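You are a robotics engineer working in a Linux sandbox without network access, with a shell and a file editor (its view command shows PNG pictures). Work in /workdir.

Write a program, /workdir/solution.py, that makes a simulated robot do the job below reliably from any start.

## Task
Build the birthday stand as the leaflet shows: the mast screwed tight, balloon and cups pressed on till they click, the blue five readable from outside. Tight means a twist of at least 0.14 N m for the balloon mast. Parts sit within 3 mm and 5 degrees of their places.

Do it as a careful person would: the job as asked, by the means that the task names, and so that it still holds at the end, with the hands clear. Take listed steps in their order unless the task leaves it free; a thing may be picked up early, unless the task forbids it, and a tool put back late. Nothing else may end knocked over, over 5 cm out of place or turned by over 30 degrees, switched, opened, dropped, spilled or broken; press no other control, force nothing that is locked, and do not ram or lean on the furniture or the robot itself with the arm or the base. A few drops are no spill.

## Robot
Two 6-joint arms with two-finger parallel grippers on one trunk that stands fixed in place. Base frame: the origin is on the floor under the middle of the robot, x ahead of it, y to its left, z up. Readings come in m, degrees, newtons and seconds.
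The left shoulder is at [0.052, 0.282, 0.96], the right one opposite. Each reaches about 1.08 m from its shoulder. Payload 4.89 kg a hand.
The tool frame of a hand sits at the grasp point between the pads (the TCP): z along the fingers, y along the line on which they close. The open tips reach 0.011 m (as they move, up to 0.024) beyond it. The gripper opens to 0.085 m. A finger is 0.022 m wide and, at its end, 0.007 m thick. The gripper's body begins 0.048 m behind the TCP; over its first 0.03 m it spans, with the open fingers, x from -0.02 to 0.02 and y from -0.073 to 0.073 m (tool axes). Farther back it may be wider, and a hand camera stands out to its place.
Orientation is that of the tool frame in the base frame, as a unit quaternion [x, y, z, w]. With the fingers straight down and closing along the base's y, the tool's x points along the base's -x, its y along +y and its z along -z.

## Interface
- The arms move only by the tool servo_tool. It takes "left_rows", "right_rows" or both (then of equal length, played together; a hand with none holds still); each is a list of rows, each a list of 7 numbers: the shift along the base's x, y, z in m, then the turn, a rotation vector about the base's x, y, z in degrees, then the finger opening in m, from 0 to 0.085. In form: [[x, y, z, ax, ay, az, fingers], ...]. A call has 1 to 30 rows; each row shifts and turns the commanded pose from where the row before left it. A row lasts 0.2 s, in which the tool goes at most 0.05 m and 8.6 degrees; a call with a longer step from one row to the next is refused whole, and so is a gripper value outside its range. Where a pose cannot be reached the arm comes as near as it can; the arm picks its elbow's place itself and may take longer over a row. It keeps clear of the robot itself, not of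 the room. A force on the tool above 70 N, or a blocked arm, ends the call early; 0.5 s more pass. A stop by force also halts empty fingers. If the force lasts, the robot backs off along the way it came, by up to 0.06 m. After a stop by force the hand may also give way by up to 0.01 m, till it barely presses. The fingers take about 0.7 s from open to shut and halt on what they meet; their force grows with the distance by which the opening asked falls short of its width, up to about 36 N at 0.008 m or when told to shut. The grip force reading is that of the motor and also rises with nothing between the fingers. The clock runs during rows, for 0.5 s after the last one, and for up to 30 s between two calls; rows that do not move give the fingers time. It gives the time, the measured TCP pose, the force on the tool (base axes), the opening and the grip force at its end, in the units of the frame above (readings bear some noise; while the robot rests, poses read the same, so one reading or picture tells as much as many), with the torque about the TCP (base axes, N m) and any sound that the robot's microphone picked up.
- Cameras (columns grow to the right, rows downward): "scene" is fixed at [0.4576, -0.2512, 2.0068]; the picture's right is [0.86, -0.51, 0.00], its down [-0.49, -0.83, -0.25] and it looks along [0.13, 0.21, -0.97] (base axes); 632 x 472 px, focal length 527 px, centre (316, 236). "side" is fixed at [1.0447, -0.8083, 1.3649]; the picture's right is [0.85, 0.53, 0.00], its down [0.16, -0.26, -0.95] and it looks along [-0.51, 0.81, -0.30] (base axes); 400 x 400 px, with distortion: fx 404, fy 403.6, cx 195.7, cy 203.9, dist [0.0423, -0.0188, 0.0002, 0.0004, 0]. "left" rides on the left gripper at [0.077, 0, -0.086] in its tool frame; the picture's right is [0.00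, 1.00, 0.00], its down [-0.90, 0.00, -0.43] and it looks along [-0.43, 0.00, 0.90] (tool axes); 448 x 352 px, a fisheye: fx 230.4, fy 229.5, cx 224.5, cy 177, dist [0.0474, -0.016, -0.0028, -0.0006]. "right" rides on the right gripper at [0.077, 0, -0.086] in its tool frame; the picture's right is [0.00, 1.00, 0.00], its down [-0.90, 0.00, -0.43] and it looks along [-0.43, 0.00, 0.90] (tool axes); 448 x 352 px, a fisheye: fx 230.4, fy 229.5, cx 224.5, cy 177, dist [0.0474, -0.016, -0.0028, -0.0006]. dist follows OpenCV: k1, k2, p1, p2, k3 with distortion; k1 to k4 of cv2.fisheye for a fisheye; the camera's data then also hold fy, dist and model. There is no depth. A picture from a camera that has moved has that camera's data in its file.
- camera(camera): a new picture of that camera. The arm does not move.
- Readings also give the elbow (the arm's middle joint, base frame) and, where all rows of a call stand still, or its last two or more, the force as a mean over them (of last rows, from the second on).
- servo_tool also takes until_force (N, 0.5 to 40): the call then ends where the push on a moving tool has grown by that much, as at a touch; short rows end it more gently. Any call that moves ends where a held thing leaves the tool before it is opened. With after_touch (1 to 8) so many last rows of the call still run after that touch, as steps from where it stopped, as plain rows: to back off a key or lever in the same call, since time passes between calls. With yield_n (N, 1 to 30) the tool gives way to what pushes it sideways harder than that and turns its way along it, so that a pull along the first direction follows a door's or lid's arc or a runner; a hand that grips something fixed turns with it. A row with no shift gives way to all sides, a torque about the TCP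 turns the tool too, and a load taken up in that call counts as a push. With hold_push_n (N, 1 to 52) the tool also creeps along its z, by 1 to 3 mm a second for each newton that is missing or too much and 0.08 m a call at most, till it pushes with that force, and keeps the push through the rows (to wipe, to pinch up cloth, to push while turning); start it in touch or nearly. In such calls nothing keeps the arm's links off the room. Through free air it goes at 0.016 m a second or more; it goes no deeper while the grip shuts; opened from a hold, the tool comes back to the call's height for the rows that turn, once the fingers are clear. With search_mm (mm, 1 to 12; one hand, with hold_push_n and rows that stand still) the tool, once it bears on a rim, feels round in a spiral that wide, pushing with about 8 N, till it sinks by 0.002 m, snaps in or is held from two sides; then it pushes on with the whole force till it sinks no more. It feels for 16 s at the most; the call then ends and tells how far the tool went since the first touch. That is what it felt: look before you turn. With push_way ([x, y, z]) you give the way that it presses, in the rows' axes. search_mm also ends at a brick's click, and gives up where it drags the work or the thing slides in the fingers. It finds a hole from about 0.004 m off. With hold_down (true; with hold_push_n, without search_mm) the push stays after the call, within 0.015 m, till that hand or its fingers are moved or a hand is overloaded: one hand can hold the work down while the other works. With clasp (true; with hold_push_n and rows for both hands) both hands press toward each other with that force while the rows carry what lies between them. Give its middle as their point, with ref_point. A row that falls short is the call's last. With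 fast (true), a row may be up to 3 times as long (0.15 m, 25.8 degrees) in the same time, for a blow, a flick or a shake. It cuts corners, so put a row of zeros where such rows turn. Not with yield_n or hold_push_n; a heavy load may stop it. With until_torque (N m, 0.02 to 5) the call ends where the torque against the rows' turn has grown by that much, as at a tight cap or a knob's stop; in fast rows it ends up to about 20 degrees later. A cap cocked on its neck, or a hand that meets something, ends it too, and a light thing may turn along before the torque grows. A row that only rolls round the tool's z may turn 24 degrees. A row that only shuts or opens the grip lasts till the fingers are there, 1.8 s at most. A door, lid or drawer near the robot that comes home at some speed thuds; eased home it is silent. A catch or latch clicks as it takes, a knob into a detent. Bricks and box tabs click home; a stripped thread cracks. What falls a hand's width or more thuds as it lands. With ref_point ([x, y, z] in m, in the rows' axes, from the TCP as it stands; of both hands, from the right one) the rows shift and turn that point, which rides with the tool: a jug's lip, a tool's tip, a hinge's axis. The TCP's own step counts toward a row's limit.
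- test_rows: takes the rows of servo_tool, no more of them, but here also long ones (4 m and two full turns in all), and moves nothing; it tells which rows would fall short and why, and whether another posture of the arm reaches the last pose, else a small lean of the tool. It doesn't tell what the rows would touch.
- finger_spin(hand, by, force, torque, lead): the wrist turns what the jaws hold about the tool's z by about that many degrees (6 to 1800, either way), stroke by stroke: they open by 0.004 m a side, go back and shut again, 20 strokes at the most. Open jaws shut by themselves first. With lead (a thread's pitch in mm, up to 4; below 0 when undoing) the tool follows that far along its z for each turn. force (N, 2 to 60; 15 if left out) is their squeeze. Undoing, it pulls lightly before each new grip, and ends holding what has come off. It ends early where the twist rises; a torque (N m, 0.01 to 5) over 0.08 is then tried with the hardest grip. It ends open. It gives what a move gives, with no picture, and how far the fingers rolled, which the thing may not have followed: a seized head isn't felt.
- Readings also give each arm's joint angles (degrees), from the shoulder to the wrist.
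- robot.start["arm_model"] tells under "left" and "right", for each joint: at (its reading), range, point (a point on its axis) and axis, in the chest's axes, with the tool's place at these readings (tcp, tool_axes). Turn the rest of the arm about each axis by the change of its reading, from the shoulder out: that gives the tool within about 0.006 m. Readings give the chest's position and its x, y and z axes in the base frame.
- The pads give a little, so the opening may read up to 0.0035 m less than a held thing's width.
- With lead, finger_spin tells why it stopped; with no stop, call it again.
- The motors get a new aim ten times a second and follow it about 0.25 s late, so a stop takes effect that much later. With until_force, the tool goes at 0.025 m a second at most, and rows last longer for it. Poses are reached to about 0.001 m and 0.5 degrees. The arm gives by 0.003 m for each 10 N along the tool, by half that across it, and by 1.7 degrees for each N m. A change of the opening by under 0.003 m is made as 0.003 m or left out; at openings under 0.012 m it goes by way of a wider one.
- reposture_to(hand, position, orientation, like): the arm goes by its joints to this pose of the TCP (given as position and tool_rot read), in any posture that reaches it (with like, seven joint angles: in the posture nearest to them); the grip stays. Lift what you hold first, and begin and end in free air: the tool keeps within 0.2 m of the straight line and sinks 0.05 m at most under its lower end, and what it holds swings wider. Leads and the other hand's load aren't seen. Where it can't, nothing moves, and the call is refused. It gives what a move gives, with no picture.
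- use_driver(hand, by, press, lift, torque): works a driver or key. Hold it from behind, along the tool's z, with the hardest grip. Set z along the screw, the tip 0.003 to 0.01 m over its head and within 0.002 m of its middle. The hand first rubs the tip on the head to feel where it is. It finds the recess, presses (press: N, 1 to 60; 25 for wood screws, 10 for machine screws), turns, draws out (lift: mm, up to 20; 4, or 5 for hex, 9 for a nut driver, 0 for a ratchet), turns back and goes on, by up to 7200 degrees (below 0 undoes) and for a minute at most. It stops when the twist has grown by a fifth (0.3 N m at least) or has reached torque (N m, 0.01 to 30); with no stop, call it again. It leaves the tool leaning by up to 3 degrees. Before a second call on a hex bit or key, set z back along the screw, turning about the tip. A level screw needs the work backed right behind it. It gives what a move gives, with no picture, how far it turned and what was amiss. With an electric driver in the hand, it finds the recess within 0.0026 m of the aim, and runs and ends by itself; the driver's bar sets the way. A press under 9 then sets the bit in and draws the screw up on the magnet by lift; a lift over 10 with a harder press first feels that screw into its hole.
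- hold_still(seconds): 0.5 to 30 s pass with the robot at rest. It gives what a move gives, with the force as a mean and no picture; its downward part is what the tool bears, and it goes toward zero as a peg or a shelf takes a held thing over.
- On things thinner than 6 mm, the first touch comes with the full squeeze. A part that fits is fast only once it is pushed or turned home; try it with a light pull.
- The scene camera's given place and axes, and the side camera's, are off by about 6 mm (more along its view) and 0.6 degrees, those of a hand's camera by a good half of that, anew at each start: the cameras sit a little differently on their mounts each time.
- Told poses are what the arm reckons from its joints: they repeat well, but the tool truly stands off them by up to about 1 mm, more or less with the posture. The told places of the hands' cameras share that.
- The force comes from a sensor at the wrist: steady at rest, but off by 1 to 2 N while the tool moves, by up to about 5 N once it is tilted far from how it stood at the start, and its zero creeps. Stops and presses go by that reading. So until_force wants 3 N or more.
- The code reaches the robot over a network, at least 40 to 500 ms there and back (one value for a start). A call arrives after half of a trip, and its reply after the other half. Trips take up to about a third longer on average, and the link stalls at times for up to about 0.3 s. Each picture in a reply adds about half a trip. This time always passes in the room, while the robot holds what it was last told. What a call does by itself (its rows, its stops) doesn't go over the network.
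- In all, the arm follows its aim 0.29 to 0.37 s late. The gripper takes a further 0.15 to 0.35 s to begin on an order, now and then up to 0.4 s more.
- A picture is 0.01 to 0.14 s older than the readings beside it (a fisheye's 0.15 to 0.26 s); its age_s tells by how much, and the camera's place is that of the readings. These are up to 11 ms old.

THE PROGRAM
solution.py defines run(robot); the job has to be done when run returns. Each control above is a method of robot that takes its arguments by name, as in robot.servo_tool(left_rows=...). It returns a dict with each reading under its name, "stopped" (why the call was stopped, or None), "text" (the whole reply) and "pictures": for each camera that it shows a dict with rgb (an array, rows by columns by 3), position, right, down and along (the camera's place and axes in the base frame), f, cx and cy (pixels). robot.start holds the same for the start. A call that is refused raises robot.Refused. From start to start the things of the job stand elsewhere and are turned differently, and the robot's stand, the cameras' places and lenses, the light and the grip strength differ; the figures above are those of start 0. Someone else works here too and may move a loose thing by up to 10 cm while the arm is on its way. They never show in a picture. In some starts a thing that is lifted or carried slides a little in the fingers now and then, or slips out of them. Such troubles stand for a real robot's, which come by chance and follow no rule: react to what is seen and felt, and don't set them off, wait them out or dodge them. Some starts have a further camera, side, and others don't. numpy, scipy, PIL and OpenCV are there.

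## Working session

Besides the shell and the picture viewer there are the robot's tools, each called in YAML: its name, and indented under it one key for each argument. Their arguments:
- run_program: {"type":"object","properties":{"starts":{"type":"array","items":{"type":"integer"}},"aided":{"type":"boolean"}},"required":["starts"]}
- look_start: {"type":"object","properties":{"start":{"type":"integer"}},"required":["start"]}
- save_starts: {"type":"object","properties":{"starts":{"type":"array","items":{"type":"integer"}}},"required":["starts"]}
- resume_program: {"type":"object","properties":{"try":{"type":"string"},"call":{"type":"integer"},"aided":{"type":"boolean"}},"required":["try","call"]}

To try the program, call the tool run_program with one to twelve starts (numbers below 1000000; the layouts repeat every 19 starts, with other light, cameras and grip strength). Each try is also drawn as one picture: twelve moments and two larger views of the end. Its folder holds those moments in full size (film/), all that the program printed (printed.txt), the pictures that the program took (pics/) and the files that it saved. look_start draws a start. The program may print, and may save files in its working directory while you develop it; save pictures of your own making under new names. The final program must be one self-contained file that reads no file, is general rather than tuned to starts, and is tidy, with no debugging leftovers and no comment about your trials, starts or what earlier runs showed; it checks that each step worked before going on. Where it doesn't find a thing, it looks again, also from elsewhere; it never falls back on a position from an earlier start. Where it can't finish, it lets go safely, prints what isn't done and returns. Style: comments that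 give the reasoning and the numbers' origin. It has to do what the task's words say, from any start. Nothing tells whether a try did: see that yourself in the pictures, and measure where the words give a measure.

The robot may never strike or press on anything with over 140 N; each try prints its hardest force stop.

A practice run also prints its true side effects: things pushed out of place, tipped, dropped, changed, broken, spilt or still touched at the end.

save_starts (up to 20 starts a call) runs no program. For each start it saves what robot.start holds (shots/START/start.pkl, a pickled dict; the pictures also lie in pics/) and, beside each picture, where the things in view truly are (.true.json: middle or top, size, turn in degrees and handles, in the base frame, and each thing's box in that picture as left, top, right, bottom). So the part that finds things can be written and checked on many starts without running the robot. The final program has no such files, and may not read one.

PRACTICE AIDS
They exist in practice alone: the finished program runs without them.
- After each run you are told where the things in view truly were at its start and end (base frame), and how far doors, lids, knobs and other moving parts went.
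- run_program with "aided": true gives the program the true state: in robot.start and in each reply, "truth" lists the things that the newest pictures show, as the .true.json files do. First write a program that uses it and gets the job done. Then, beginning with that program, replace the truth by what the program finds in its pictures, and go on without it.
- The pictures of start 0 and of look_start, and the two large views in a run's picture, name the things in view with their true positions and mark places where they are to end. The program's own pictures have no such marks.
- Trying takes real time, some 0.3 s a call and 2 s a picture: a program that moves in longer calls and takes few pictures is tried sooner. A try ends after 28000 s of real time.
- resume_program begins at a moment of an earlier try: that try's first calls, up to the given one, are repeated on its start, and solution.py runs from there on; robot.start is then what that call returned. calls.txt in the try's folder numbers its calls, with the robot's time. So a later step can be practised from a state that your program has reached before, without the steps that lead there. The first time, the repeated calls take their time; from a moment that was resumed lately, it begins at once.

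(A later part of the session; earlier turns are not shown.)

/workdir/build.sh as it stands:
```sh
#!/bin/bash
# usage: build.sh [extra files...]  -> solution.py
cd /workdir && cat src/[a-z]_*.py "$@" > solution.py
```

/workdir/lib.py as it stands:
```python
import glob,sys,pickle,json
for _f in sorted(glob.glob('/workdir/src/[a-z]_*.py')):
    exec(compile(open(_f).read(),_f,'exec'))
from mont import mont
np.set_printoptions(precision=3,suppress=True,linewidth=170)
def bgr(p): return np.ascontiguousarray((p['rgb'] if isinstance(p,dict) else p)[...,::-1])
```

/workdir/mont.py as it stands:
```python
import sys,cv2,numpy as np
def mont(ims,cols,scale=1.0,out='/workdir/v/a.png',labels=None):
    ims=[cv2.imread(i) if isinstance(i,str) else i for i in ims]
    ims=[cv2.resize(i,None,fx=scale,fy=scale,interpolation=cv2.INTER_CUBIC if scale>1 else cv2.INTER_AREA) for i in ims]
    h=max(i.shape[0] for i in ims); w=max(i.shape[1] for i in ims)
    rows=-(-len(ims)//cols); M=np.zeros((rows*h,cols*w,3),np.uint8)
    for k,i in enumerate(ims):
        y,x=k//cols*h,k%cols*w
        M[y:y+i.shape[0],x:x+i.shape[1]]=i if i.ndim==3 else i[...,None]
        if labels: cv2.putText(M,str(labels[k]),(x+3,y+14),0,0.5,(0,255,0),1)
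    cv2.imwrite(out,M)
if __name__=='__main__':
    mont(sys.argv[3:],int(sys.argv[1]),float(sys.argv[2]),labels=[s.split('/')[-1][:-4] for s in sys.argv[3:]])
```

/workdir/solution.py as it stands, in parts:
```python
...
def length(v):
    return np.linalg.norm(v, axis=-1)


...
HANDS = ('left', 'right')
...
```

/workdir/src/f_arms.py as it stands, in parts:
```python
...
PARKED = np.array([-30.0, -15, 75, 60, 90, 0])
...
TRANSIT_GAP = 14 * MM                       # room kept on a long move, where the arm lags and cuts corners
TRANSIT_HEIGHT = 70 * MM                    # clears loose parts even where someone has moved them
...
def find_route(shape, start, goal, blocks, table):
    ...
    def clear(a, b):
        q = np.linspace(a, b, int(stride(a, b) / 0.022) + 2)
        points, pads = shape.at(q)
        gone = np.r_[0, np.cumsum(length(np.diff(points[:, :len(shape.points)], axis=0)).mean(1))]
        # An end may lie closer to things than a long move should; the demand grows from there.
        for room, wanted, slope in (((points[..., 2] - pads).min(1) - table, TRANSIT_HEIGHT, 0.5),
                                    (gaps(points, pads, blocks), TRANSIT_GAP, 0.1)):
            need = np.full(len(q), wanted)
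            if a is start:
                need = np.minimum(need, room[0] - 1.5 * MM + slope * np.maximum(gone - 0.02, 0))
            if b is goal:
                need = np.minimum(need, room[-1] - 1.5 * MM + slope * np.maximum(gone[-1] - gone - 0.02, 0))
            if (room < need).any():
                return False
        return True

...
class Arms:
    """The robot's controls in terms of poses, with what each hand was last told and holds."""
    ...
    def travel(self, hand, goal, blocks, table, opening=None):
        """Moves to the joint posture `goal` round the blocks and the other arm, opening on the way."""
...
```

run_program:
  starts: [0,1,2,3,4,5,6,7,8,9,10,11]
  aided: true

```text
start 0: the program crashed; ended at 0 s after 0 calls; force stops 0; side effects: none; picture: runs/011_start0/film.png
truly, at the start (base frame, m): birthday stand middle [0.69, 0.016, 0.989], turned 43.0 degrees; birthday candle middle [0.391, 0.056, 1.021], turned -45.0 degrees; birthday candle middle [0.431, 0.095, 1.021], turned -45.0 degrees; birthday candle middle [0.47, 0.135, 1.021], turned -45.0 degrees; birthday candle middle [0.51, 0.175, 1.021], turned -45.0 degrees; birthday candle middle [0.549, 0.214, 1.021], turned -45.0 degrees; wooden five middle [0.533, -0.152, 1.004], turned -55.0 degrees; wooden heart middle [0.727, -0.214, 1.003], turned -45.0 degrees; wooden star middle [0.762, -0.178, 1.004], turned -45.0 degrees; candle cup middle [0.501, -0.013, 0.985], turned 125.0 degrees; candle cup middle [0.571, 0.289, 0.985], turned 2.0 degrees; candle cup middle [0.375, 0.134, 0.985], turned 155.0 degrees; candle cup middle [0.349, 0.015, 0.985], turned 149.0 degrees; candle cup middle [0.485, -0.093, 0.985], turned -36.0 degrees; balloon mast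 middle [0.873, -0.215, 0.982], turned -50.0 degrees; wooden balloon middle [0.865, -0.052, 0.989], turned -43.0 degrees
truly, at the end (base frame, m): birthday stand middle [0.69, 0.016, 0.989], turned 43.0 degrees; birthday candle middle [0.391, 0.056, 1.021], turned -45.0 degrees; birthday candle middle [0.431, 0.095, 1.021], turned -45.0 degrees; birthday candle middle [0.47, 0.135, 1.021], turned -45.0 degrees; birthday candle middle [0.51, 0.175, 1.021], turned -45.0 degrees; birthday candle middle [0.549, 0.214, 1.021], turned -45.0 degrees; wooden five middle [0.533, -0.152, 1.004], turned -55.0 degrees; wooden heart middle [0.727, -0.214, 1.003], turned -45.0 degrees; wooden star middle [0.762, -0.178, 1.004], turned -45.0 degrees; candle cup middle [0.501, -0.013, 0.985], turned 125.0 degrees; candle cup middle [0.571, 0.289, 0.985], turned 2.0 degrees; candle cup middle [0.375, 0.134, 0.985], turned 155.0 degrees; candle cup middle [0.349, 0.015, 0.985], turned 149.0 degrees; candle cup middle [0.485, -0.093, 0.985], turned -36.0 degrees; balloon mast middle [0.873, -0.215, 0.982], turned -50.0 degrees; wooden balloon middle [0.865, -0.052, 0.989], turned -43.0 degrees
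Traceback (most recent call last):
  File "solution.py", line 593, in run
    for h in HANDS: a.travel(h,PARKED,[],1.1)
                    ~~~~~~~~^^^^^^^^^^^^^^^^^
  File "solution.py", line 584, in travel
    raise Setback(f'no clear way for the {hand} arm')
<run_path>.Setback: no clear way for the left arm

start 1: the program crashed; ended at 0 s after 0 calls; force stops 0; side effects: none; picture: runs/011_start1/film.png
truly, at the start (base frame, m): birthday stand middle [0.607, -0.046, 0.989], turned 141.0 degrees; birthday candle middle [0.382, 0.047, 1.021], turned -46.0 degrees; birthday candle middle [0.422, 0.086, 1.021], turned -46.0 degrees; birthday candle middle [0.462, 0.125, 1.021], turned -46.0 degrees; birthday candle middle [0.502, 0.164, 1.021], turned -46.0 degrees; birthday candle middle [0.542, 0.204, 1.021], turned -46.0 degrees; wooden five middle [0.838, -0.229, 1.004], turned 159.0 degrees; wooden heart middle [0.721, -0.222, 1.003], turned -39.0 degrees; wooden star middle [0.752, -0.183, 1.004], turned -39.0 degrees; candle cup middle [0.689, 0.132, 0.985], turned -132.0 degrees; candle cup middle [0.45, 0.223, 0.985], turned 51.0 degrees; candle cup middle [0.579, 0.278, 0.985], turned 160.0 degrees; candle cup middle [0.755, 0.076, 0.985], turned 0.0 degrees; candle cup middle [0.669, 0.196, 0.985], turned 9.0 degrees; balloon mast middle [0.842, 0.001, 0.982], turned -14.0 degrees; wooden balloon middle [0.94, -0.053, 0.989], turned 90.0 degrees
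truly, at the end (base frame, m): birthday stand middle [0.607, -0.046, 0.989], turned 141.0 degrees; birthday candle middle [0.382, 0.047, 1.021], turned -46.0 degrees; birthday candle middle [0.422, 0.086, 1.021], turned -46.0 degrees; birthday candle middle [0.462, 0.125, 1.021], turned -46.0 degrees; birthday candle middle [0.502, 0.164, 1.021], turned -46.0 degrees; birthday candle middle [0.542, 0.204, 1.021], turned -46.0 degrees; wooden five middle [0.838, -0.229, 1.004], turned 159.0 degrees; wooden heart middle [0.721, -0.222, 1.003], turned -39.0 degrees; wooden star middle [0.752, -0.183, 1.004], turned -39.0 degrees; candle cup middle [0.689, 0.132, 0.985], turned -132.0 degrees; candle cup middle [0.45, 0.223, 0.985], turned 51.0 degrees; candle cup middle [0.579, 0.278, 0.985], turned 160.0 degrees; candle cup middle [0.755, 0.076, 0.985], turned 0.0 degrees; candle cup middle [0.669, 0.196, 0.985], turned 9.0 degrees; balloon mast middle [0.842, 0.001, 0.982], turned -14.0 degrees; wooden balloon middle [0.94, -0.053, 0.989], turned 90.0 degrees
Traceback (most recent call last):
  File "solution.py", line 593, in run
    for h in HANDS: a.travel(h,PARKED,[],1.1)
                    ~~~~~~~~^^^^^^^^^^^^^^^^^
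  File "solution.py", line 584, in travel
    raise Setback(f'no clear way for the {hand} arm')
<run_path>.Setback: no clear way for the left arm

start 2: the program crashed; ended at 0 s after 0 calls; force stops 0; side effects: none; picture: runs/011_start2/film.png
truly, at the start (base frame, m): birthday stand middle [0.638, -0.012, 0.989], turned -45.0 degrees; birthday candle middle [0.391, 0.056, 1.021], turned -45.0 degrees; birthday candle middle [0.431, 0.095, 1.021], turned -45.0 degrees; birthday candle middle [0.47, 0.135, 1.021], turned -45.0 degrees; birthday candle middle [0.51, 0.175, 1.021], turned -45.0 degrees; birthday candle middle [0.549, 0.214, 1.021], turned -45.0 degrees; wooden five middle [0.804, 0.063, 1.004], turned -29.0 degrees; wooden heart middle [0.705, -0.206, 1.003], turned -60.0 degrees; wooden star middle [0.749, -0.181, 1.004], turned -60.0 degrees; candle cup middle [0.547, -0.138, 0.985], turned 90.0 degrees; candle cup middle [0.606, 0.316, 0.985], turned -175.0 degrees; candle cup middle [0.586, -0.186, 0.985], turned 31.0 degrees; candle cup middle [0.467, -0.061, 0.985], turned 140.0 degrees; candle cup middle [0.711, 0.143, 0.985], turned 110.0 degrees; balloon mast middle [0.876, -0.052, 0.982], turned 14.0 degrees; wooden balloon middle [0.867, -0.22, 0.989], turned 22.0 degrees
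truly, at the end (base frame, m): birthday stand middle [0.638, -0.012, 0.989], turned -45.0 degrees; birthday candle middle [0.391, 0.056, 1.021], turned -45.0 degrees; birthday candle middle [0.431, 0.095, 1.021], turned -45.0 degrees; birthday candle middle [0.47, 0.135, 1.021], turned -45.0 degrees; birthday candle middle [0.51, 0.175, 1.021], turned -45.0 degrees; birthday candle middle [0.549, 0.214, 1.021], turned -45.0 degrees; wooden five middle [0.804, 0.063, 1.004], turned -29.0 degrees; wooden heart middle [0.705, -0.206, 1.003], turned -60.0 degrees; wooden star middle [0.749, -0.181, 1.004], turned -60.0 degrees; candle cup middle [0.547, -0.138, 0.985], turned 90.0 degrees; candle cup middle [0.606, 0.316, 0.985], turned -175.0 degrees; candle cup middle [0.586, -0.186, 0.985], turned 31.0 degrees; candle cup middle [0.467, -0.061, 0.985], turned 140.0 degrees; candle cup middle [0.711, 0.143, 0.985], turned 110.0 degrees; balloon mast middle [0.876, -0.052, 0.982], turned 14.0 degrees; wooden balloon middle [0.867, -0.22, 0.989], turned 22.0 degrees
Traceback (most recent call last):
  File "solution.py", line 593, in run
    for h in HANDS: a.travel(h,PARKED,[],1.1)
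                    ~~~~~~~~^^^^^^^^^^^^^^^^^
  File "solution.py", line 584, in travel
    raise Setback(f'no clear way for the {hand} arm')
<run_path>.Setback: no clear way for the left arm

start 3: the program crashed; ended at 0 s after 0 calls; force stops 0; side effects: none; picture: runs/011_start3/film.png
truly, at the start (base frame, m): birthday stand middle [0.611, -0.033, 0.989], turned -44.0 degrees; birthday candle middle [0.391, 0.056, 1.021], turned -45.0 degrees; birthday candle middle [0.431, 0.095, 1.021], turned -45.0 degrees; birthday candle middle [0.47, 0.135, 1.021], turned -45.0 degrees; birthday candle middle [0.51, 0.175, 1.021], turned -45.0 degrees; birthday candle middle [0.549, 0.214, 1.021], turned -45.0 degrees; wooden five middle [0.766, -0.107, 1.004], turned 98.0 degrees; wooden heart middle [0.719, -0.216, 1.003], turned -46.0 degrees; wooden star middle [0.755, -0.181, 1.004], turned -46.0 degrees; candle cup middle [0.736, 0.071, 0.985], turned 179.0 degrees; candle cup middle [0.614, 0.276, 0.985], turned 2.0 degrees; candle cup middle [0.332, 0.062, 0.985], turned 98.0 degrees; candle cup middle [0.833, -0.035, 0.985], turned -10.0 degrees; candle cup middle [0.396, 0.157, 0.985], turned -35.0 degrees; balloon mast middle [0.819, -0.234, 0.982], turned -90.0 degrees; wooden balloon middle [0.92, -0.113, 0.989], turned -171.0 degrees
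truly, at the end (base frame, m): birthday stand middle [0.611, -0.033, 0.989], turned -44.0 degrees; birthday candle middle [0.391, 0.056, 1.021], turned -45.0 degrees; birthday candle middle [0.431, 0.095, 1.021], turned -45.0 degrees; birthday candle middle [0.47, 0.135, 1.021], turned -45.0 degrees; birthday candle middle [0.51, 0.175, 1.021], turned -45.0 degrees; birthday candle middle [0.549, 0.214, 1.021], turned -45.0 degrees; wooden five middle [0.766, -0.107, 1.004], turned 98.0 degrees; wooden heart middle [0.719, -0.216, 1.003], turned -46.0 degrees; wooden star middle [0.755, -0.181, 1.004], turned -46.0 degrees; candle cup middle [0.736, 0.071, 0.985], turned 179.0 degrees; candle cup middle [0.614, 0.276, 0.985], turned 2.0 degrees; candle cup middle [0.332, 0.062, 0.985], turned 98.0 degrees; candle cup middle [0.833, -0.035, 0.985], turned -10.0 degrees; candle cup middle [0.396, 0.157, 0.985], turned -35.0 degrees; balloon mast middle [0.819, -0.234, 0.982], turned -90.0 degrees; wooden balloon middle [0.92, -0.113, 0.989], turned -171.0 degrees
Traceback (most recent call last):
  File "solution.py", line 593, in run
    for h in HANDS: a.travel(h,PARKED,[],1.1)
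                    ~~~~~~~~^^^^^^^^^^^^^^^^^
  File "solution.py", line 584, in travel
    raise Setback(f'no clear way for the {hand} arm')
<run_path>.Setback: no clear way for the left arm

start 4: the program crashed; ended at 0 s after 0 calls; force stops 0; side effects: none; picture: runs/011_start4/film.png
truly, at the start (base frame, m): birthday stand middle [0.646, -0.034, 0.989], turned -44.0 degrees; birthday candle middle [0.391, 0.056, 1.021], turned -45.0 degrees; birthday candle middle [0.431, 0.095, 1.021], turned -45.0 degrees; birthday candle middle [0.47, 0.135, 1.021], turned -45.0 degrees; birthday candle middle [0.51, 0.175, 1.021], turned -45.0 degrees; birthday candle middle [0.549, 0.214, 1.021], turned -45.0 degrees; wooden five middle [0.555, -0.172, 1.004], turned -67.0 degrees; wooden heart middle [0.743, -0.187, 1.003], turned -42.0 degrees; wooden star middle [0.776, -0.15, 1.004], turned -42.0 degrees; candle cup middle [0.33, 0.096, 0.985], turned -124.0 degrees; candle cup middle [0.404, -0.041, 0.985], turned 48.0 degrees; candle cup middle [0.483, 0.23, 0.985], turned 31.0 degrees; candle cup middle [0.477, -0.088, 0.985], turned -19.0 degrees; candle cup middle [0.569, 0.314, 0.985], turned -101.0 degrees; balloon mast middle [0.781, -0.315, 0.982], turned 4.0 degrees; wooden balloon middle [0.913, -0.15, 0.989], turned -145.0 degrees
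truly, at the end (base frame, m): birthday stand middle [0.646, -0.034, 0.989], turned -44.0 degrees; birthday candle middle [0.391, 0.056, 1.021], turned -45.0 degrees; birthday candle middle [0.431, 0.095, 1.021], turned -45.0 degrees; birthday candle middle [0.47, 0.135, 1.021], turned -45.0 degrees; birthday candle middle [0.51, 0.175, 1.021], turned -45.0 degrees; birthday candle middle [0.549, 0.214, 1.021], turned -45.0 degrees; wooden five middle [0.555, -0.172, 1.004], turned -67.0 degrees; wooden heart middle [0.743, -0.187, 1.003], turned -42.0 degrees; wooden star middle [0.776, -0.15, 1.004], turned -42.0 degrees; candle cup middle [0.33, 0.096, 0.985], turned -124.0 degrees; candle cup middle [0.404, -0.041, 0.985], turned 48.0 degrees; candle cup middle [0.483, 0.23, 0.985], turned 31.0 degrees; candle cup middle [0.477, -0.088, 0.985], turned -19.0 degrees; candle cup middle [0.569, 0.314, 0.985], turned -101.0 degrees; balloon mast middle [0.781, -0.315, 0.982], turned 4.0 degrees; wooden balloon middle [0.913, -0.15, 0.989], turned -145.0 degrees
Traceback (most recent call last):
  File "solution.py", line 593, in run
    for h in HANDS: a.travel(h,PARKED,[],1.1)
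                    ~~~~~~~~^^^^^^^^^^^^^^^^^
  File "solution.py", line 584, in travel
    raise Setback(f'no clear way for the {hand} arm')
<run_path>.Setback: no clear way for the left arm

start 5: the program crashed; ended at 0 s after 0 calls; force stops 0; side effects: none; picture: runs/011_start5/film.png
truly, at the start (base frame, m): birthday stand middle [0.692, 0.051, 0.989], turned -45.0 degrees; birthday candle middle [0.462, 0.127, 1.021], turned -45.0 degrees; birthday candle middle [0.501, 0.166, 1.021], turned -45.0 degrees; birthday candle middle [0.541, 0.206, 1.021], turned -45.0 degrees; birthday candle middle [0.581, 0.245, 1.021], turned -45.0 degrees; birthday candle middle [0.62, 0.285, 1.021], turned -45.0 degrees; wooden five middle [0.85, 0.107, 1.004], turned 57.0 degrees; wooden heart middle [0.76, -0.139, 1.003], turned -54.0 degrees; wooden star middle [0.801, -0.109, 1.004], turned -54.0 degrees; candle cup middle [0.525, -0.002, 0.985], turned 96.0 degrees; candle cup middle [0.576, -0.047, 0.985], turned 53.0 degrees; candle cup middle [0.696, 0.299, 0.985], turned 143.0 degrees; candle cup middle [0.404, 0.159, 0.985], turned -87.0 degrees; candle cup middle [0.523, 0.291, 0.985], turned 118.0 degrees; balloon mast middle [1.005, -0.029, 0.982], turned -50.0 degrees; wooden balloon middle [0.906, -0.088, 0.989], turned 151.0 degrees
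truly, at the end (base frame, m): birthday stand middle [0.692, 0.051, 0.989], turned -45.0 degrees; birthday candle middle [0.462, 0.127, 1.021], turned -45.0 degrees; birthday candle middle [0.501, 0.166, 1.021], turned -45.0 degrees; birthday candle middle [0.541, 0.206, 1.021], turned -45.0 degrees; birthday candle middle [0.581, 0.245, 1.021], turned -45.0 degrees; birthday candle middle [0.62, 0.285, 1.021], turned -45.0 degrees; wooden five middle [0.85, 0.107, 1.004], turned 57.0 degrees; wooden heart middle [0.76, -0.139, 1.003], turned -54.0 degrees; wooden star middle [0.801, -0.109, 1.004], turned -54.0 degrees; candle cup middle [0.525, -0.002, 0.985], turned 96.0 degrees; candle cup middle [0.576, -0.047, 0.985], turned 53.0 degrees; candle cup middle [0.696, 0.299, 0.985], turned 143.0 degrees; candle cup middle [0.404, 0.159, 0.985], turned -87.0 degrees; candle cup middle [0.523, 0.291, 0.985], turned 118.0 degrees; balloon mast middle [1.005, -0.029, 0.982], turned -50.0 degrees; wooden balloon middle [0.906, -0.088, 0.989], turned 151.0 degrees
Traceback (most recent call last):
  File "solution.py", line 593, in run
    for h in HANDS: a.travel(h,PARKED,[],1.1)
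                    ~~~~~~~~^^^^^^^^^^^^^^^^^
  File "solution.py", line 584, in travel
    raise Setback(f'no clear way for the {hand} arm')
<run_path>.Setback: no clear way for the left arm

start 6: the program crashed; ended at 0 s after 0 calls; force stops 0; side effects: none; picture: runs/011_start6/film.png
truly, at the start (base frame, m): birthday stand middle [0.635, -0.03, 0.989], turned -45.0 degrees; birthday candle middle [0.408, 0.042, 1.021], turned -42.0 degrees; birthday candle middle [0.445, 0.084, 1.021], turned -42.0 degrees; birthday candle middle [0.482, 0.126, 1.021], turned -42.0 degrees; birthday candle middle [0.52, 0.168, 1.021], turned -42.0 degrees; birthday candle middle [0.557, 0.209, 1.021], turned -42.0 degrees; wooden five middle [0.574, -0.18, 1.004], turned -2.0 degrees; wooden heart middle [0.723, -0.237, 1.003], turned -50.0 degrees; wooden star middle [0.761, -0.205, 1.004], turned -50.0 degrees; candle cup middle [0.691, 0.15, 0.985], turned -145.0 degrees; candle cup middle [0.567, 0.3, 0.985], turned 91.0 degrees; candle cup middle [0.609, 0.21, 0.989], turned -31.0 degrees; candle cup middle [0.39, -0.02, 0.985], turned -87.0 degrees; candle cup middle [0.752, 0.079, 0.985], turned -88.0 degrees; balloon mast middle [0.908, -0.014, 0.982], turned 68.0 degrees; wooden balloon middle [0.876, -0.128, 0.989], turned 22.0 degrees
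truly, at the end (base frame, m): birthday stand middle [0.635, -0.03, 0.989], turned -45.0 degrees; birthday candle middle [0.408, 0.042, 1.021], turned -42.0 degrees; birthday candle middle [0.445, 0.084, 1.021], turned -42.0 degrees; birthday candle middle [0.482, 0.126, 1.021], turned -42.0 degrees; birthday candle middle [0.52, 0.168, 1.021], turned -42.0 degrees; birthday candle middle [0.557, 0.209, 1.021], turned -42.0 degrees; wooden five middle [0.574, -0.18, 1.004], turned -2.0 degrees; wooden heart middle [0.723, -0.237, 1.003], turned -50.0 degrees; wooden star middle [0.761, -0.205, 1.004], turned -50.0 degrees; candle cup middle [0.691, 0.15, 0.985], turned -145.0 degrees; candle cup middle [0.567, 0.3, 0.985], turned 91.0 degrees; candle cup middle [0.609, 0.21, 0.989], turned -31.0 degrees; candle cup middle [0.39, -0.02, 0.985], turned -87.0 degrees; candle cup middle [0.752, 0.079, 0.985], turned -88.0 degrees; balloon mast middle [0.908, -0.014, 0.982], turned 68.0 degrees; wooden balloon middle [0.876, -0.128, 0.989], turned 22.0 degrees
Traceback (most recent call last):
  File "solution.py", line 593, in run
    for h in HANDS: a.travel(h,PARKED,[],1.1)
                    ~~~~~~~~^^^^^^^^^^^^^^^^^
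  File "solution.py", line 584, in travel
    raise Setback(f'no clear way for the {hand} arm')
<run_path>.Setback: no clear way for the left arm

start 7: the program crashed; ended at 0 s after 0 calls; force stops 0; side effects: none; picture: runs/011_start7/film.png
truly, at the start (base frame, m): birthday stand middle [0.704, -0.041, 0.989], turned -43.0 degrees; birthday candle middle [0.462, 0.056, 1.021], turned -45.0 degrees; birthday candle middle [0.501, 0.095, 1.021], turned -45.0 degrees; birthday candle middle [0.541, 0.135, 1.021], turned -45.0 degrees; birthday candle middle [0.581, 0.175, 1.021], turned -45.0 degrees; birthday candle middle [0.62, 0.214, 1.021], turned -45.0 degrees; wooden five middle [0.838, -0.273, 1.004], turned -157.0 degrees; wooden heart middle [0.877, -0.124, 1.003], turned -49.0 degrees; wooden star middle [0.915, -0.091, 1.004], turned -49.0 degrees; candle cup middle [0.501, 0.016, 0.99], turned -45.0 degrees; candle cup middle [0.511, 0.187, 0.985], turned 122.0 degrees; candle cup middle [0.765, 0.176, 0.985], turned 156.0 degrees; candle cup middle [0.422, 0.113, 0.985], turned -13.0 degrees; candle cup middle [0.443, -0.007, 0.985], turned 20.0 degrees; balloon mast middle [0.86, 0.053, 0.982], turned 70.0 degrees; wooden balloon middle [0.929, -0.276, 0.989], turned -111.0 degrees
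truly, at the end (base frame, m): birthday stand middle [0.704, -0.041, 0.989], turned -43.0 degrees; birthday candle middle [0.462, 0.056, 1.021], turned -45.0 degrees; birthday candle middle [0.501, 0.095, 1.021], turned -45.0 degrees; birthday candle middle [0.541, 0.135, 1.021], turned -45.0 degrees; birthday candle middle [0.581, 0.175, 1.021], turned -45.0 degrees; birthday candle middle [0.62, 0.214, 1.021], turned -45.0 degrees; wooden five middle [0.838, -0.273, 1.004], turned -157.0 degrees; wooden heart middle [0.877, -0.124, 1.003], turned -49.0 degrees; wooden star middle [0.915, -0.091, 1.004], turned -49.0 degrees; candle cup middle [0.501, 0.016, 0.99], turned -45.0 degrees; candle cup middle [0.511, 0.187, 0.985], turned 122.0 degrees; candle cup middle [0.765, 0.176, 0.985], turned 156.0 degrees; candle cup middle [0.422, 0.113, 0.985], turned -13.0 degrees; candle cup middle [0.443, -0.007, 0.985], turned 20.0 degrees; balloon mast middle [0.86, 0.053, 0.982], turned 70.0 degrees; wooden balloon middle [0.929, -0.276, 0.989], turned -111.0 degrees
Traceback (most recent call last):
  File "solution.py", line 593, in run
    for h in HANDS: a.travel(h,PARKED,[],1.1)
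                    ~~~~~~~~^^^^^^^^^^^^^^^^^
  File "solution.py", line 584, in travel
    raise Setback(f'no clear way for the {hand} arm')
<run_path>.Setback: no clear way for the left arm

start 8: the program crashed; ended at 0 s after 0 calls; force stops 0; side effects: none; picture: runs/011_start8/film.png
truly, at the start (base frame, m): birthday stand middle [0.622, -0.047, 0.989], turned -51.0 degrees; birthday candle middle [0.391, 0.056, 1.021], turned -45.0 degrees; birthday candle middle [0.431, 0.095, 1.021], turned -45.0 degrees; birthday candle middle [0.47, 0.135, 1.021], turned -45.0 degrees; birthday candle middle [0.51, 0.175, 1.021], turned -45.0 degrees; birthday candle middle [0.549, 0.214, 1.021], turned -45.0 degrees; wooden five middle [0.862, -0.064, 1.004], turned 9.0 degrees; wooden heart middle [0.712, -0.232, 1.003], turned -38.0 degrees; wooden star middle [0.743, -0.193, 1.004], turned -38.0 degrees; candle cup middle [0.402, -0.017, 0.985], turned 126.0 degrees; candle cup middle [0.802, 0.057, 0.985], turned -76.0 degrees; candle cup middle [0.49, 0.249, 0.985], turned -161.0 degrees; candle cup middle [0.315, 0.045, 0.985], turned -174.0 degrees; candle cup middle [0.609, 0.338, 0.985], turned 1.0 degrees; balloon mast middle [0.705, 0.166, 0.982], turned 164.0 degrees; wooden balloon middle [0.902, -0.175, 0.989], turned -152.0 degrees
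truly, at the end (base frame, m): birthday stand middle [0.622, -0.047, 0.989], turned -51.0 degrees; birthday candle middle [0.391, 0.056, 1.021], turned -45.0 degrees; birthday candle middle [0.431, 0.095, 1.021], turned -45.0 degrees; birthday candle middle [0.47, 0.135, 1.021], turned -45.0 degrees; birthday candle middle [0.51, 0.175, 1.021], turned -45.0 degrees; birthday candle middle [0.549, 0.214, 1.021], turned -45.0 degrees; wooden five middle [0.862, -0.064, 1.004], turned 9.0 degrees; wooden heart middle [0.712, -0.232, 1.003], turned -38.0 degrees; wooden star middle [0.743, -0.193, 1.004], turned -38.0 degrees; candle cup middle [0.402, -0.017, 0.985], turned 126.0 degrees; candle cup middle [0.802, 0.057, 0.985], turned -76.0 degrees; candle cup middle [0.49, 0.249, 0.985], turned -161.0 degrees; candle cup middle [0.315, 0.045, 0.985], turned -174.0 degrees; candle cup middle [0.609, 0.338, 0.985], turned 1.0 degrees; balloon mast middle [0.705, 0.166, 0.982], turned 164.0 degrees; wooden balloon middle [0.902, -0.175, 0.989], turned -152.0 degrees
Traceback (most recent call last):
  File "solution.py", line 593, in run
    for h in HANDS: a.travel(h,PARKED,[],1.1)
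                    ~~~~~~~~^^^^^^^^^^^^^^^^^
  File "solution.py", line 584, in travel
    raise Setback(f'no clear way for the {hand} arm')
<run_path>.Setback: no clear way for the left arm

start 9: the program crashed; ended at 0 s after 0 calls; force stops 0; side effects: none; picture: runs/011_start9/film.png
truly, at the start (base frame, m): birthday stand middle [0.636, -0.038, 0.989], turned -47.0 degrees; birthday candle middle [0.413, 0.046, 1.021], turned -42.0 degrees; birthday candle middle [0.45, 0.088, 1.021], turned -42.0 degrees; birthday candle middle [0.488, 0.13, 1.021], turned -42.0 degrees; birthday candle middle [0.525, 0.172, 1.021], turned -42.0 degrees; birthday candle middle [0.562, 0.214, 1.021], turned -42.0 degrees; wooden five middle [0.898, -0.202, 1.004], turned 82.0 degrees; wooden heart middle [0.778, -0.17, 1.003], turned -46.0 degrees; wooden star middle [0.814, -0.135, 1.004], turned -46.0 degrees; candle cup middle [0.378, 0.122, 0.985], turned 36.0 degrees; candle cup middle [0.459, 0.195, 0.985], turned -11.0 degrees; candle cup middle [0.467, -0.09, 0.985], turned -161.0 degrees; candle cup middle [0.356, 0.01, 0.985], turned 71.0 degrees; candle cup middle [0.628, 0.256, 0.985], turned -179.0 degrees; balloon mast middle [0.787, -0.268, 0.982], turned 162.0 degrees; wooden balloon middle [0.886, -0.099, 0.989], turned 157.0 degrees
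truly, at the end (base frame, m): birthday stand middle [0.636, -0.038, 0.989], turned -47.0 degrees; birthday candle middle [0.413, 0.046, 1.021], turned -42.0 degrees; birthday candle middle [0.45, 0.088, 1.021], turned -42.0 degrees; birthday candle middle [0.488, 0.13, 1.021], turned -42.0 degrees; birthday candle middle [0.525, 0.172, 1.021], turned -42.0 degrees; birthday candle middle [0.562, 0.214, 1.021], turned -42.0 degrees; wooden five middle [0.898, -0.202, 1.004], turned 82.0 degrees; wooden heart middle [0.778, -0.17, 1.003], turned -46.0 degrees; wooden star middle [0.814, -0.135, 1.004], turned -46.0 degrees; candle cup middle [0.378, 0.122, 0.985], turned 36.0 degrees; candle cup middle [0.459, 0.195, 0.985], turned -11.0 degrees; candle cup middle [0.467, -0.09, 0.985], turned -161.0 degrees; candle cup middle [0.356, 0.01, 0.985], turned 71.0 degrees; candle cup middle [0.628, 0.256, 0.985], turned -179.0 degrees; balloon mast middle [0.787, -0.268, 0.982], turned 162.0 degrees; wooden balloon middle [0.886, -0.099, 0.989], turned 157.0 degrees
Traceback (most recent call last):
  File "solution.py", line 593, in run
    for h in HANDS: a.travel(h,PARKED,[],1.1)
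                    ~~~~~~~~^^^^^^^^^^^^^^^^^
  File "solution.py", line 584, in travel
    raise Setback(f'no clear way for the {hand} arm')
<run_path>.Setback: no clear way for the left arm

start 10: the program crashed; ended at 0 s after 0 calls; force stops 0; side effects: none; picture: runs/011_start10/film.png
truly, at the start (base frame, m): birthday stand middle [0.645, -0.027, 0.989], turned -51.0 degrees; birthday candle middle [0.391, 0.056, 1.021], turned -45.0 degrees; birthday candle middle [0.431, 0.095, 1.021], turned -45.0 degrees; birthday candle middle [0.47, 0.135, 1.021], turned -45.0 degrees; birthday candle middle [0.51, 0.175, 1.021], turned -45.0 degrees; birthday candle middle [0.549, 0.214, 1.021], turned -45.0 degrees; wooden five middle [0.513, -0.115, 1.004], turned 137.0 degrees; wooden heart middle [0.721, -0.217, 1.003], turned -50.0 degrees; wooden star middle [0.759, -0.185, 1.004], turned -50.0 degrees; candle cup middle [0.379, 0.124, 0.985], turned -135.0 degrees; candle cup middle [0.442, -0.063, 0.985], turned -174.0 degrees; candle cup middle [0.633, 0.234, 0.985], turned -85.0 degrees; candle cup middle [0.47, 0.218, 0.985], turned -173.0 degrees; candle cup middle [0.683, 0.191, 0.985], turned -12.0 degrees; balloon mast middle [0.873, -0.284, 0.982], turned -146.0 degrees; wooden balloon middle [0.867, -0.125, 0.989], turned 47.0 degrees
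truly, at the end (base frame, m): birthday stand middle [0.645, -0.027, 0.989], turned -51.0 degrees; birthday candle middle [0.391, 0.056, 1.021], turned -45.0 degrees; birthday candle middle [0.431, 0.095, 1.021], turned -45.0 degrees; birthday candle middle [0.47, 0.135, 1.021], turned -45.0 degrees; birthday candle middle [0.51, 0.175, 1.021], turned -45.0 degrees; birthday candle middle [0.549, 0.214, 1.021], turned -45.0 degrees; wooden five middle [0.513, -0.115, 1.004], turned 137.0 degrees; wooden heart middle [0.721, -0.217, 1.003], turned -50.0 degrees; wooden star middle [0.759, -0.185, 1.004], turned -50.0 degrees; candle cup middle [0.379, 0.124, 0.985], turned -135.0 degrees; candle cup middle [0.442, -0.063, 0.985], turned -174.0 degrees; candle cup middle [0.633, 0.234, 0.985], turned -85.0 degrees; candle cup middle [0.47, 0.218, 0.985], turned -173.0 degrees; candle cup middle [0.683, 0.191, 0.985], turned -12.0 degrees; balloon mast middle [0.873, -0.284, 0.982], turned -146.0 degrees; wooden balloon middle [0.867, -0.125, 0.989], turned 47.0 degrees
Traceback (most recent call last):
  File "solution.py", line 593, in run
    for h in HANDS: a.travel(h,PARKED,[],1.1)
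                    ~~~~~~~~^^^^^^^^^^^^^^^^^
  File "solution.py", line 584, in travel
    raise Setback(f'no clear way for the {hand} arm')
<run_path>.Setback: no clear way for the left arm

start 11: the program crashed; ended at 0 s after 0 calls; force stops 0; side effects: none; picture: runs/011_start11/film.png
truly, at the start (base frame, m): birthday stand middle [0.621, -0.05, 0.989], turned -49.0 degrees; birthday candle middle [0.401, 0.051, 1.021], turned -45.0 degrees; birthday candle middle [0.44, 0.091, 1.021], turned -45.0 degrees; birthday candle middle [0.48, 0.13, 1.021], turned -45.0 degrees; birthday candle middle [0.52, 0.169, 1.021], turned -45.0 degrees; birthday candle middle [0.56, 0.209, 1.021], turned -45.0 degrees; wooden five middle [0.771, -0.308, 1.004], turned 66.0 degrees; wooden heart middle [0.729, -0.239, 1.003], turned -46.0 degrees; wooden star middle [0.764, -0.204, 1.004], turned -46.0 degrees; candle cup middle [0.508, 0.245, 0.985], turned -54.0 degrees; candle cup middle [0.414, -0.013, 0.989], turned 48.0 degrees; candle cup middle [0.423, 0.156, 0.985], turned -133.0 degrees; candle cup middle [0.766, 0.054, 0.985], turned -33.0 degrees; candle cup middle [0.694, 0.269, 0.985], turned 141.0 degrees; balloon mast middle [0.888, -0.205, 0.982], turned 10.0 degrees; wooden balloon middle [0.814, -0.118, 0.989], turned 27.0 degrees
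truly, at the end (base frame, m): birthday stand middle [0.621, -0.05, 0.989], turned -49.0 degrees; birthday candle middle [0.401, 0.051, 1.021], turned -45.0 degrees; birthday candle middle [0.44, 0.091, 1.021], turned -45.0 degrees; birthday candle middle [0.48, 0.13, 1.021], turned -45.0 degrees; birthday candle middle [0.52, 0.169, 1.021], turned -45.0 degrees; birthday candle middle [0.56, 0.209, 1.021], turned -45.0 degrees; wooden five middle [0.771, -0.308, 1.004], turned 66.0 degrees; wooden heart middle [0.729, -0.239, 1.003], turned -46.0 degrees; wooden star middle [0.764, -0.204, 1.004], turned -46.0 degrees; candle cup middle [0.508, 0.245, 0.985], turned -54.0 degrees; candle cup middle [0.414, -0.013, 0.989], turned 48.0 degrees; candle cup middle [0.423, 0.156, 0.985], turned -133.0 degrees; candle cup middle [0.766, 0.054, 0.985], turned -33.0 degrees; candle cup middle [0.694, 0.269, 0.985], turned 141.0 degrees; balloon mast middle [0.888, -0.205, 0.982], turned 10.0 degrees; wooden balloon middle [0.814, -0.118, 0.989], turned 27.0 degrees
Traceback (most recent call last):
  File "solution.py", line 593, in run
    for h in HANDS: a.travel(h,PARKED,[],1.1)
                    ~~~~~~~~^^^^^^^^^^^^^^^^^
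  File "solution.py", line 584, in travel
    raise Setback(f'no clear way for the {hand} arm')
<run_path>.Setback: no clear way for the left arm
```

```bash
cd /workdir && python3 - <<'E'
import re
s=open('src/f_arms.py').read()
s=s.replace("""        gone = np.r_[0, np.cumsum(length(np.diff(points[:, :len(shape.points)], axis=0)).mean(1))]
""","""        hand = points[:, :len(shape.points)]
        gone = np.r_[0, np.cumsum(length(np.diff(hand, axis=0)).mean(1))]
""").replace("""        for room, wanted, slope in (((points[..., 2] - pads).min(1) - table, TRANSIT_HEIGHT, 0.5),
""","""        for room, wanted, slope in ((hand[..., 2].min(1) - table, TRANSIT_HEIGHT, 0.5),
                                    ((points[..., 2] - pads).min(1) - table, TRANSIT_GAP, 0.1),
""")
open('src/f_arms.py','w').write(s)
E
cat > fake.py <<'E'
from lib import *
class Fake:
    """kinematic stand-in for dry runs"""
    class Refused(Exception): pass
    def __init__(s,n):
        s.start=pickle.load(open(f'/workdir/shots/{n}/start.pkl','rb')); s.r=dict(s.start); s.t=0; s.calls=0
    def servo_tool(s,**k):
        s.r=dict(s.r); s.calls+=1
        for h in HANDS:
            for row in k.get(h+'_rows',[]):
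                assert np.linalg.norm(row[:3])<=0.05 and np.linalg.norm(row[3:6])<=8.6 and 0<=row[6]<=0.085,row
                s.r[h+'_position']=np.array(s.r[h+'_position'])+row[:3]
                s.r[h+'_tool_rot']=(Rotation.from_rotvec(row[3:6],degrees=True)*Rotation.from_quat(s.r[h+'_tool_rot'])).as_quat()
                s.r[h+'_gripper_width']=row[6]; s.t+=0.2
        s.t+=0.7; s.r['stopped']=None; s.r['t']=s.t
        return s.r
if __name__=='__main__':
    import time
    for n in range(19):
        f=Fake(n); a=Arms(f); t=time.time()
        for h in HANDS: a.travel(h,PARKED,[],0.97)
        print(n,f.calls,round(f.t,1),round(time.time()-t,2),end=' | ')
E
python3 fake.py
```

```text
0 2 4.2 0.02 | 1 2 4.6 0.02 | 2 2 4.8 0.02 | 3 2 5.0 0.02 | 4 2 5.0 0.02 | 5 2 4.8 0.02 | 6 2 4.6 0.01 | 7 2 4.8 0.01 | 8 2 4.4 0.01 | 9 2 4.6 0.02 | 10 2 4.6 0.01 | 11 2 4.2 0.01 | 12 2 4.2 0.02 | 13 2 4.0 0.01 | 14 2 4.6 0.01 | 15 2 4.4 0.02 | 16 2 5.2 0.02 | 17 2 4.6 0.01 | 18 2 5.0 0.02 | 
```

save_starts:
  starts: [19,20,21,22,23,24,25,26,27,28,29,30,31,32,33,34,35,36,37,38]

```text
shots/19: start.pkl, pics/000_scene.true.json, pics/000_right.true.json, pics/000_left.true.json, pics/000_side.true.json
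shots/20: start.pkl, pics/000_scene.true.json, pics/000_right.true.json, pics/000_left.true.json, pics/000_side.true.json
shots/21: start.pkl, pics/000_scene.true.json, pics/000_right.true.json, pics/000_left.true.json, pics/000_side.true.json
shots/22: start.pkl, pics/000_scene.true.json, pics/000_right.true.json, pics/000_left.true.json, pics/000_side.true.json
shots/23: start.pkl, pics/000_scene.true.json, pics/000_right.true.json, pics/000_left.true.json, pics/000_side.true.json
shots/24: start.pkl, pics/000_scene.true.json, pics/000_right.true.json, pics/000_left.true.json, pics/000_side.true.json
shots/25: start.pkl, pics/000_scene.true.json, pics/000_right.true.json, pics/000_left.true.json, pics/000_side.true.json
shots/26: start.pkl, pics/000_scene.true.json, pics/000_right.true.json, pics/000_left.true.json, pics/000_side.true.json
shots/27: start.pkl, pics/000_scene.true.json, pics/000_right.true.json, pics/000_left.true.json, pics/000_side.true.json
shots/28: start.pkl, pics/000_scene.true.json, pics/000_right.true.json, pics/000_left.true.json, pics/000_side.true.json
shots/29: start.pkl, pics/000_scene.true.json, pics/000_right.true.json, pics/000_left.true.json, pics/000_side.true.json
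shots/30: start.pkl, pics/000_scene.true.json, pics/000_right.true.json, pics/000_left.true.json, pics/000_side.true.json
shots/31: start.pkl, pics/000_scene.true.json, pics/000_right.true.json, pics/000_left.true.json, pics/000_side.true.json
shots/32: start.pkl, pics/000_scene.true.json, pics/000_right.true.json, pics/000_left.true.json, pics/000_side.true.json
shots/33: start.pkl, pics/000_scene.true.json, pics/000_right.true.json, pics/000_left.true.json, pics/000_side.true.json
shots/34: start.pkl, pics/000_scene.true.json, pics/000_right.true.json, pics/000_left.true.json, pics/000_side.true.json
shots/35: start.pkl, pics/000_scene.true.json, pics/000_right.true.json, pics/000_left.true.json, pics/000_side.true.json
shots/36: start.pkl, pics/000_scene.true.json, pics/000_right.true.json, pics/000_left.true.json, pics/000_side.true.json
shots/37: start.pkl, pics/000_scene.true.json, pics/000_right.true.json, pics/000_left.true.json, pics/000_side.true.json
shots/38: start.pkl, pics/000_scene.true.json, pics/000_right.true.json, pics/000_left.true.json, pics/000_side.true.json
```

save_starts:
  starts: [39,40,41,42,43,44,45,46,47,48,49,50,51,52,53,54,55,56,57,58]

```text
shots/39: start.pkl, pics/000_scene.true.json, pics/000_right.true.json, pics/000_left.true.json, pics/000_side.true.json
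shots/40: start.pkl, pics/000_scene.true.json, pics/000_right.true.json, pics/000_left.true.json, pics/000_side.true.json
shots/41: start.pkl, pics/000_scene.true.json, pics/000_right.true.json, pics/000_left.true.json, pics/000_side.true.json
shots/42: start.pkl, pics/000_scene.true.json, pics/000_right.true.json, pics/000_left.true.json, pics/000_side.true.json
shots/43: start.pkl, pics/000_scene.true.json, pics/000_right.true.json, pics/000_left.true.json, pics/000_side.true.json
shots/44: start.pkl, pics/000_scene.true.json, pics/000_right.true.json, pics/000_left.true.json, pics/000_side.true.json
shots/45: start.pkl, pics/000_scene.true.json, pics/000_right.true.json, pics/000_left.true.json, pics/000_side.true.json
shots/46: start.pkl, pics/000_scene.true.json, pics/000_right.true.json, pics/000_left.true.json, pics/000_side.true.json
shots/47: start.pkl, pics/000_scene.true.json, pics/000_right.true.json, pics/000_left.true.json, pics/000_side.true.json
shots/48: start.pkl, pics/000_scene.true.json, pics/000_right.true.json, pics/000_left.true.json, pics/000_side.true.json
shots/49: start.pkl, pics/000_scene.true.json, pics/000_right.true.json, pics/000_left.true.json, pics/000_side.true.json
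shots/50: start.pkl, pics/000_scene.true.json, pics/000_right.true.json, pics/000_left.true.json, pics/000_side.true.json
shots/51: start.pkl, pics/000_scene.true.json, pics/000_right.true.json, pics/000_left.true.json, pics/000_side.true.json
shots/52: start.pkl, pics/000_scene.true.json, pics/000_right.true.json, pics/000_left.true.json, pics/000_side.true.json
shots/53: start.pkl, pics/000_scene.true.json, pics/000_right.true.json, pics/000_left.true.json, pics/000_side.true.json
shots/54: start.pkl, pics/000_scene.true.json, pics/000_right.true.json, pics/000_left.true.json, pics/000_side.true.json
shots/55: start.pkl, pics/000_scene.true.json, pics/000_right.true.json, pics/000_left.true.json, pics/000_side.true.json
shots/56: start.pkl, pics/000_scene.true.json, pics/000_right.true.json, pics/000_left.true.json, pics/000_side.true.json
shots/57: start.pkl, pics/000_scene.true.json, pics/000_right.true.json, pics/000_left.true.json, pics/000_side.true.json
shots/58: start.pkl, pics/000_scene.true.json, pics/000_right.true.json, pics/000_left.true.json, pics/000_side.true.json
```

```bash
cd /workdir && cat > data.py <<'E'
from lib import *
def start(n): return pickle.load(open(f'/workdir/shots/{n}/start.pkl','rb'))
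def things(n,cam=None):
    T={}
    for f in sorted(glob.glob(f'/workdir/shots/{n}/pics/*{cam or ""}.true.json')):
        for t in json.load(open(f))['things']: T[(t['name'],tuple(t['centre']))]=t
    return list(T.values())
NAMES={'birthday stand':'stand','birthday candle':'candle','wooden five':'five','wooden heart':'heart','wooden star':'star','candle cup':'cup','balloon mast':'mast','wooden balloon':'balloon'}
E
python3 - <<'E'
from data import *
for n in (0,19,38,57,1,20,39,58,5,24,43):
    t=things(n); st=start(n)
    print(n,[ (x['centre'][:2],x['yaw']) for x in t if 'stand' in x['name'] or 'mast' in x['name']],st['pictures']['scene']['position'],len(t))
mont([f'shots/{n}/pics/000_scene.png' for n in range(19,39)],5,0.6,labels=list(range(19,39)))
E
```

```text
0 [([0.69, 0.016], 43.0), ([0.873, -0.215], -50.0)] [ 0.458 -0.251  2.007] 16
19 [([0.69, 0.016], 43.0), ([0.873, -0.215], -50.0)] [ 0.548 -0.185  2.023] 16
38 [([0.69, 0.016], 43.0), ([0.873, -0.215], -50.0)] [ 0.308 -0.208  1.978] 16
57 [([0.69, 0.016], 43.0), ([0.873, -0.215], -50.0)] [ 0.337 -0.006  1.988] 16
1 [([0.607, -0.046], 141.0), ([0.842, 0.001], -14.0)] [ 0.403 -0.198  1.97 ] 16
20 [([0.607, -0.046], 141.0), ([0.842, 0.001], -14.0)] [ 0.361 -0.143  1.967] 16
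39 [([0.607, -0.046], 141.0), ([0.842, 0.001], -14.0)] [ 0.469 -0.317  1.951] 16
58 [([0.607, -0.046], 141.0), ([0.842, 0.001], -14.0)] [ 0.474 -0.133  2.   ] 16
5 [([0.692, 0.051], -45.0), ([1.005, -0.029], -50.0)] [ 0.598 -0.242  2.043] 16
24 [([0.692, 0.051], -45.0), ([1.005, -0.029], -50.0)] [ 0.389 -0.113  2.034] 16
43 [([0.692, 0.051], -45.0), ([1.005, -0.029], -50.0)] [ 0.519 -0.167  2.052] 16
```

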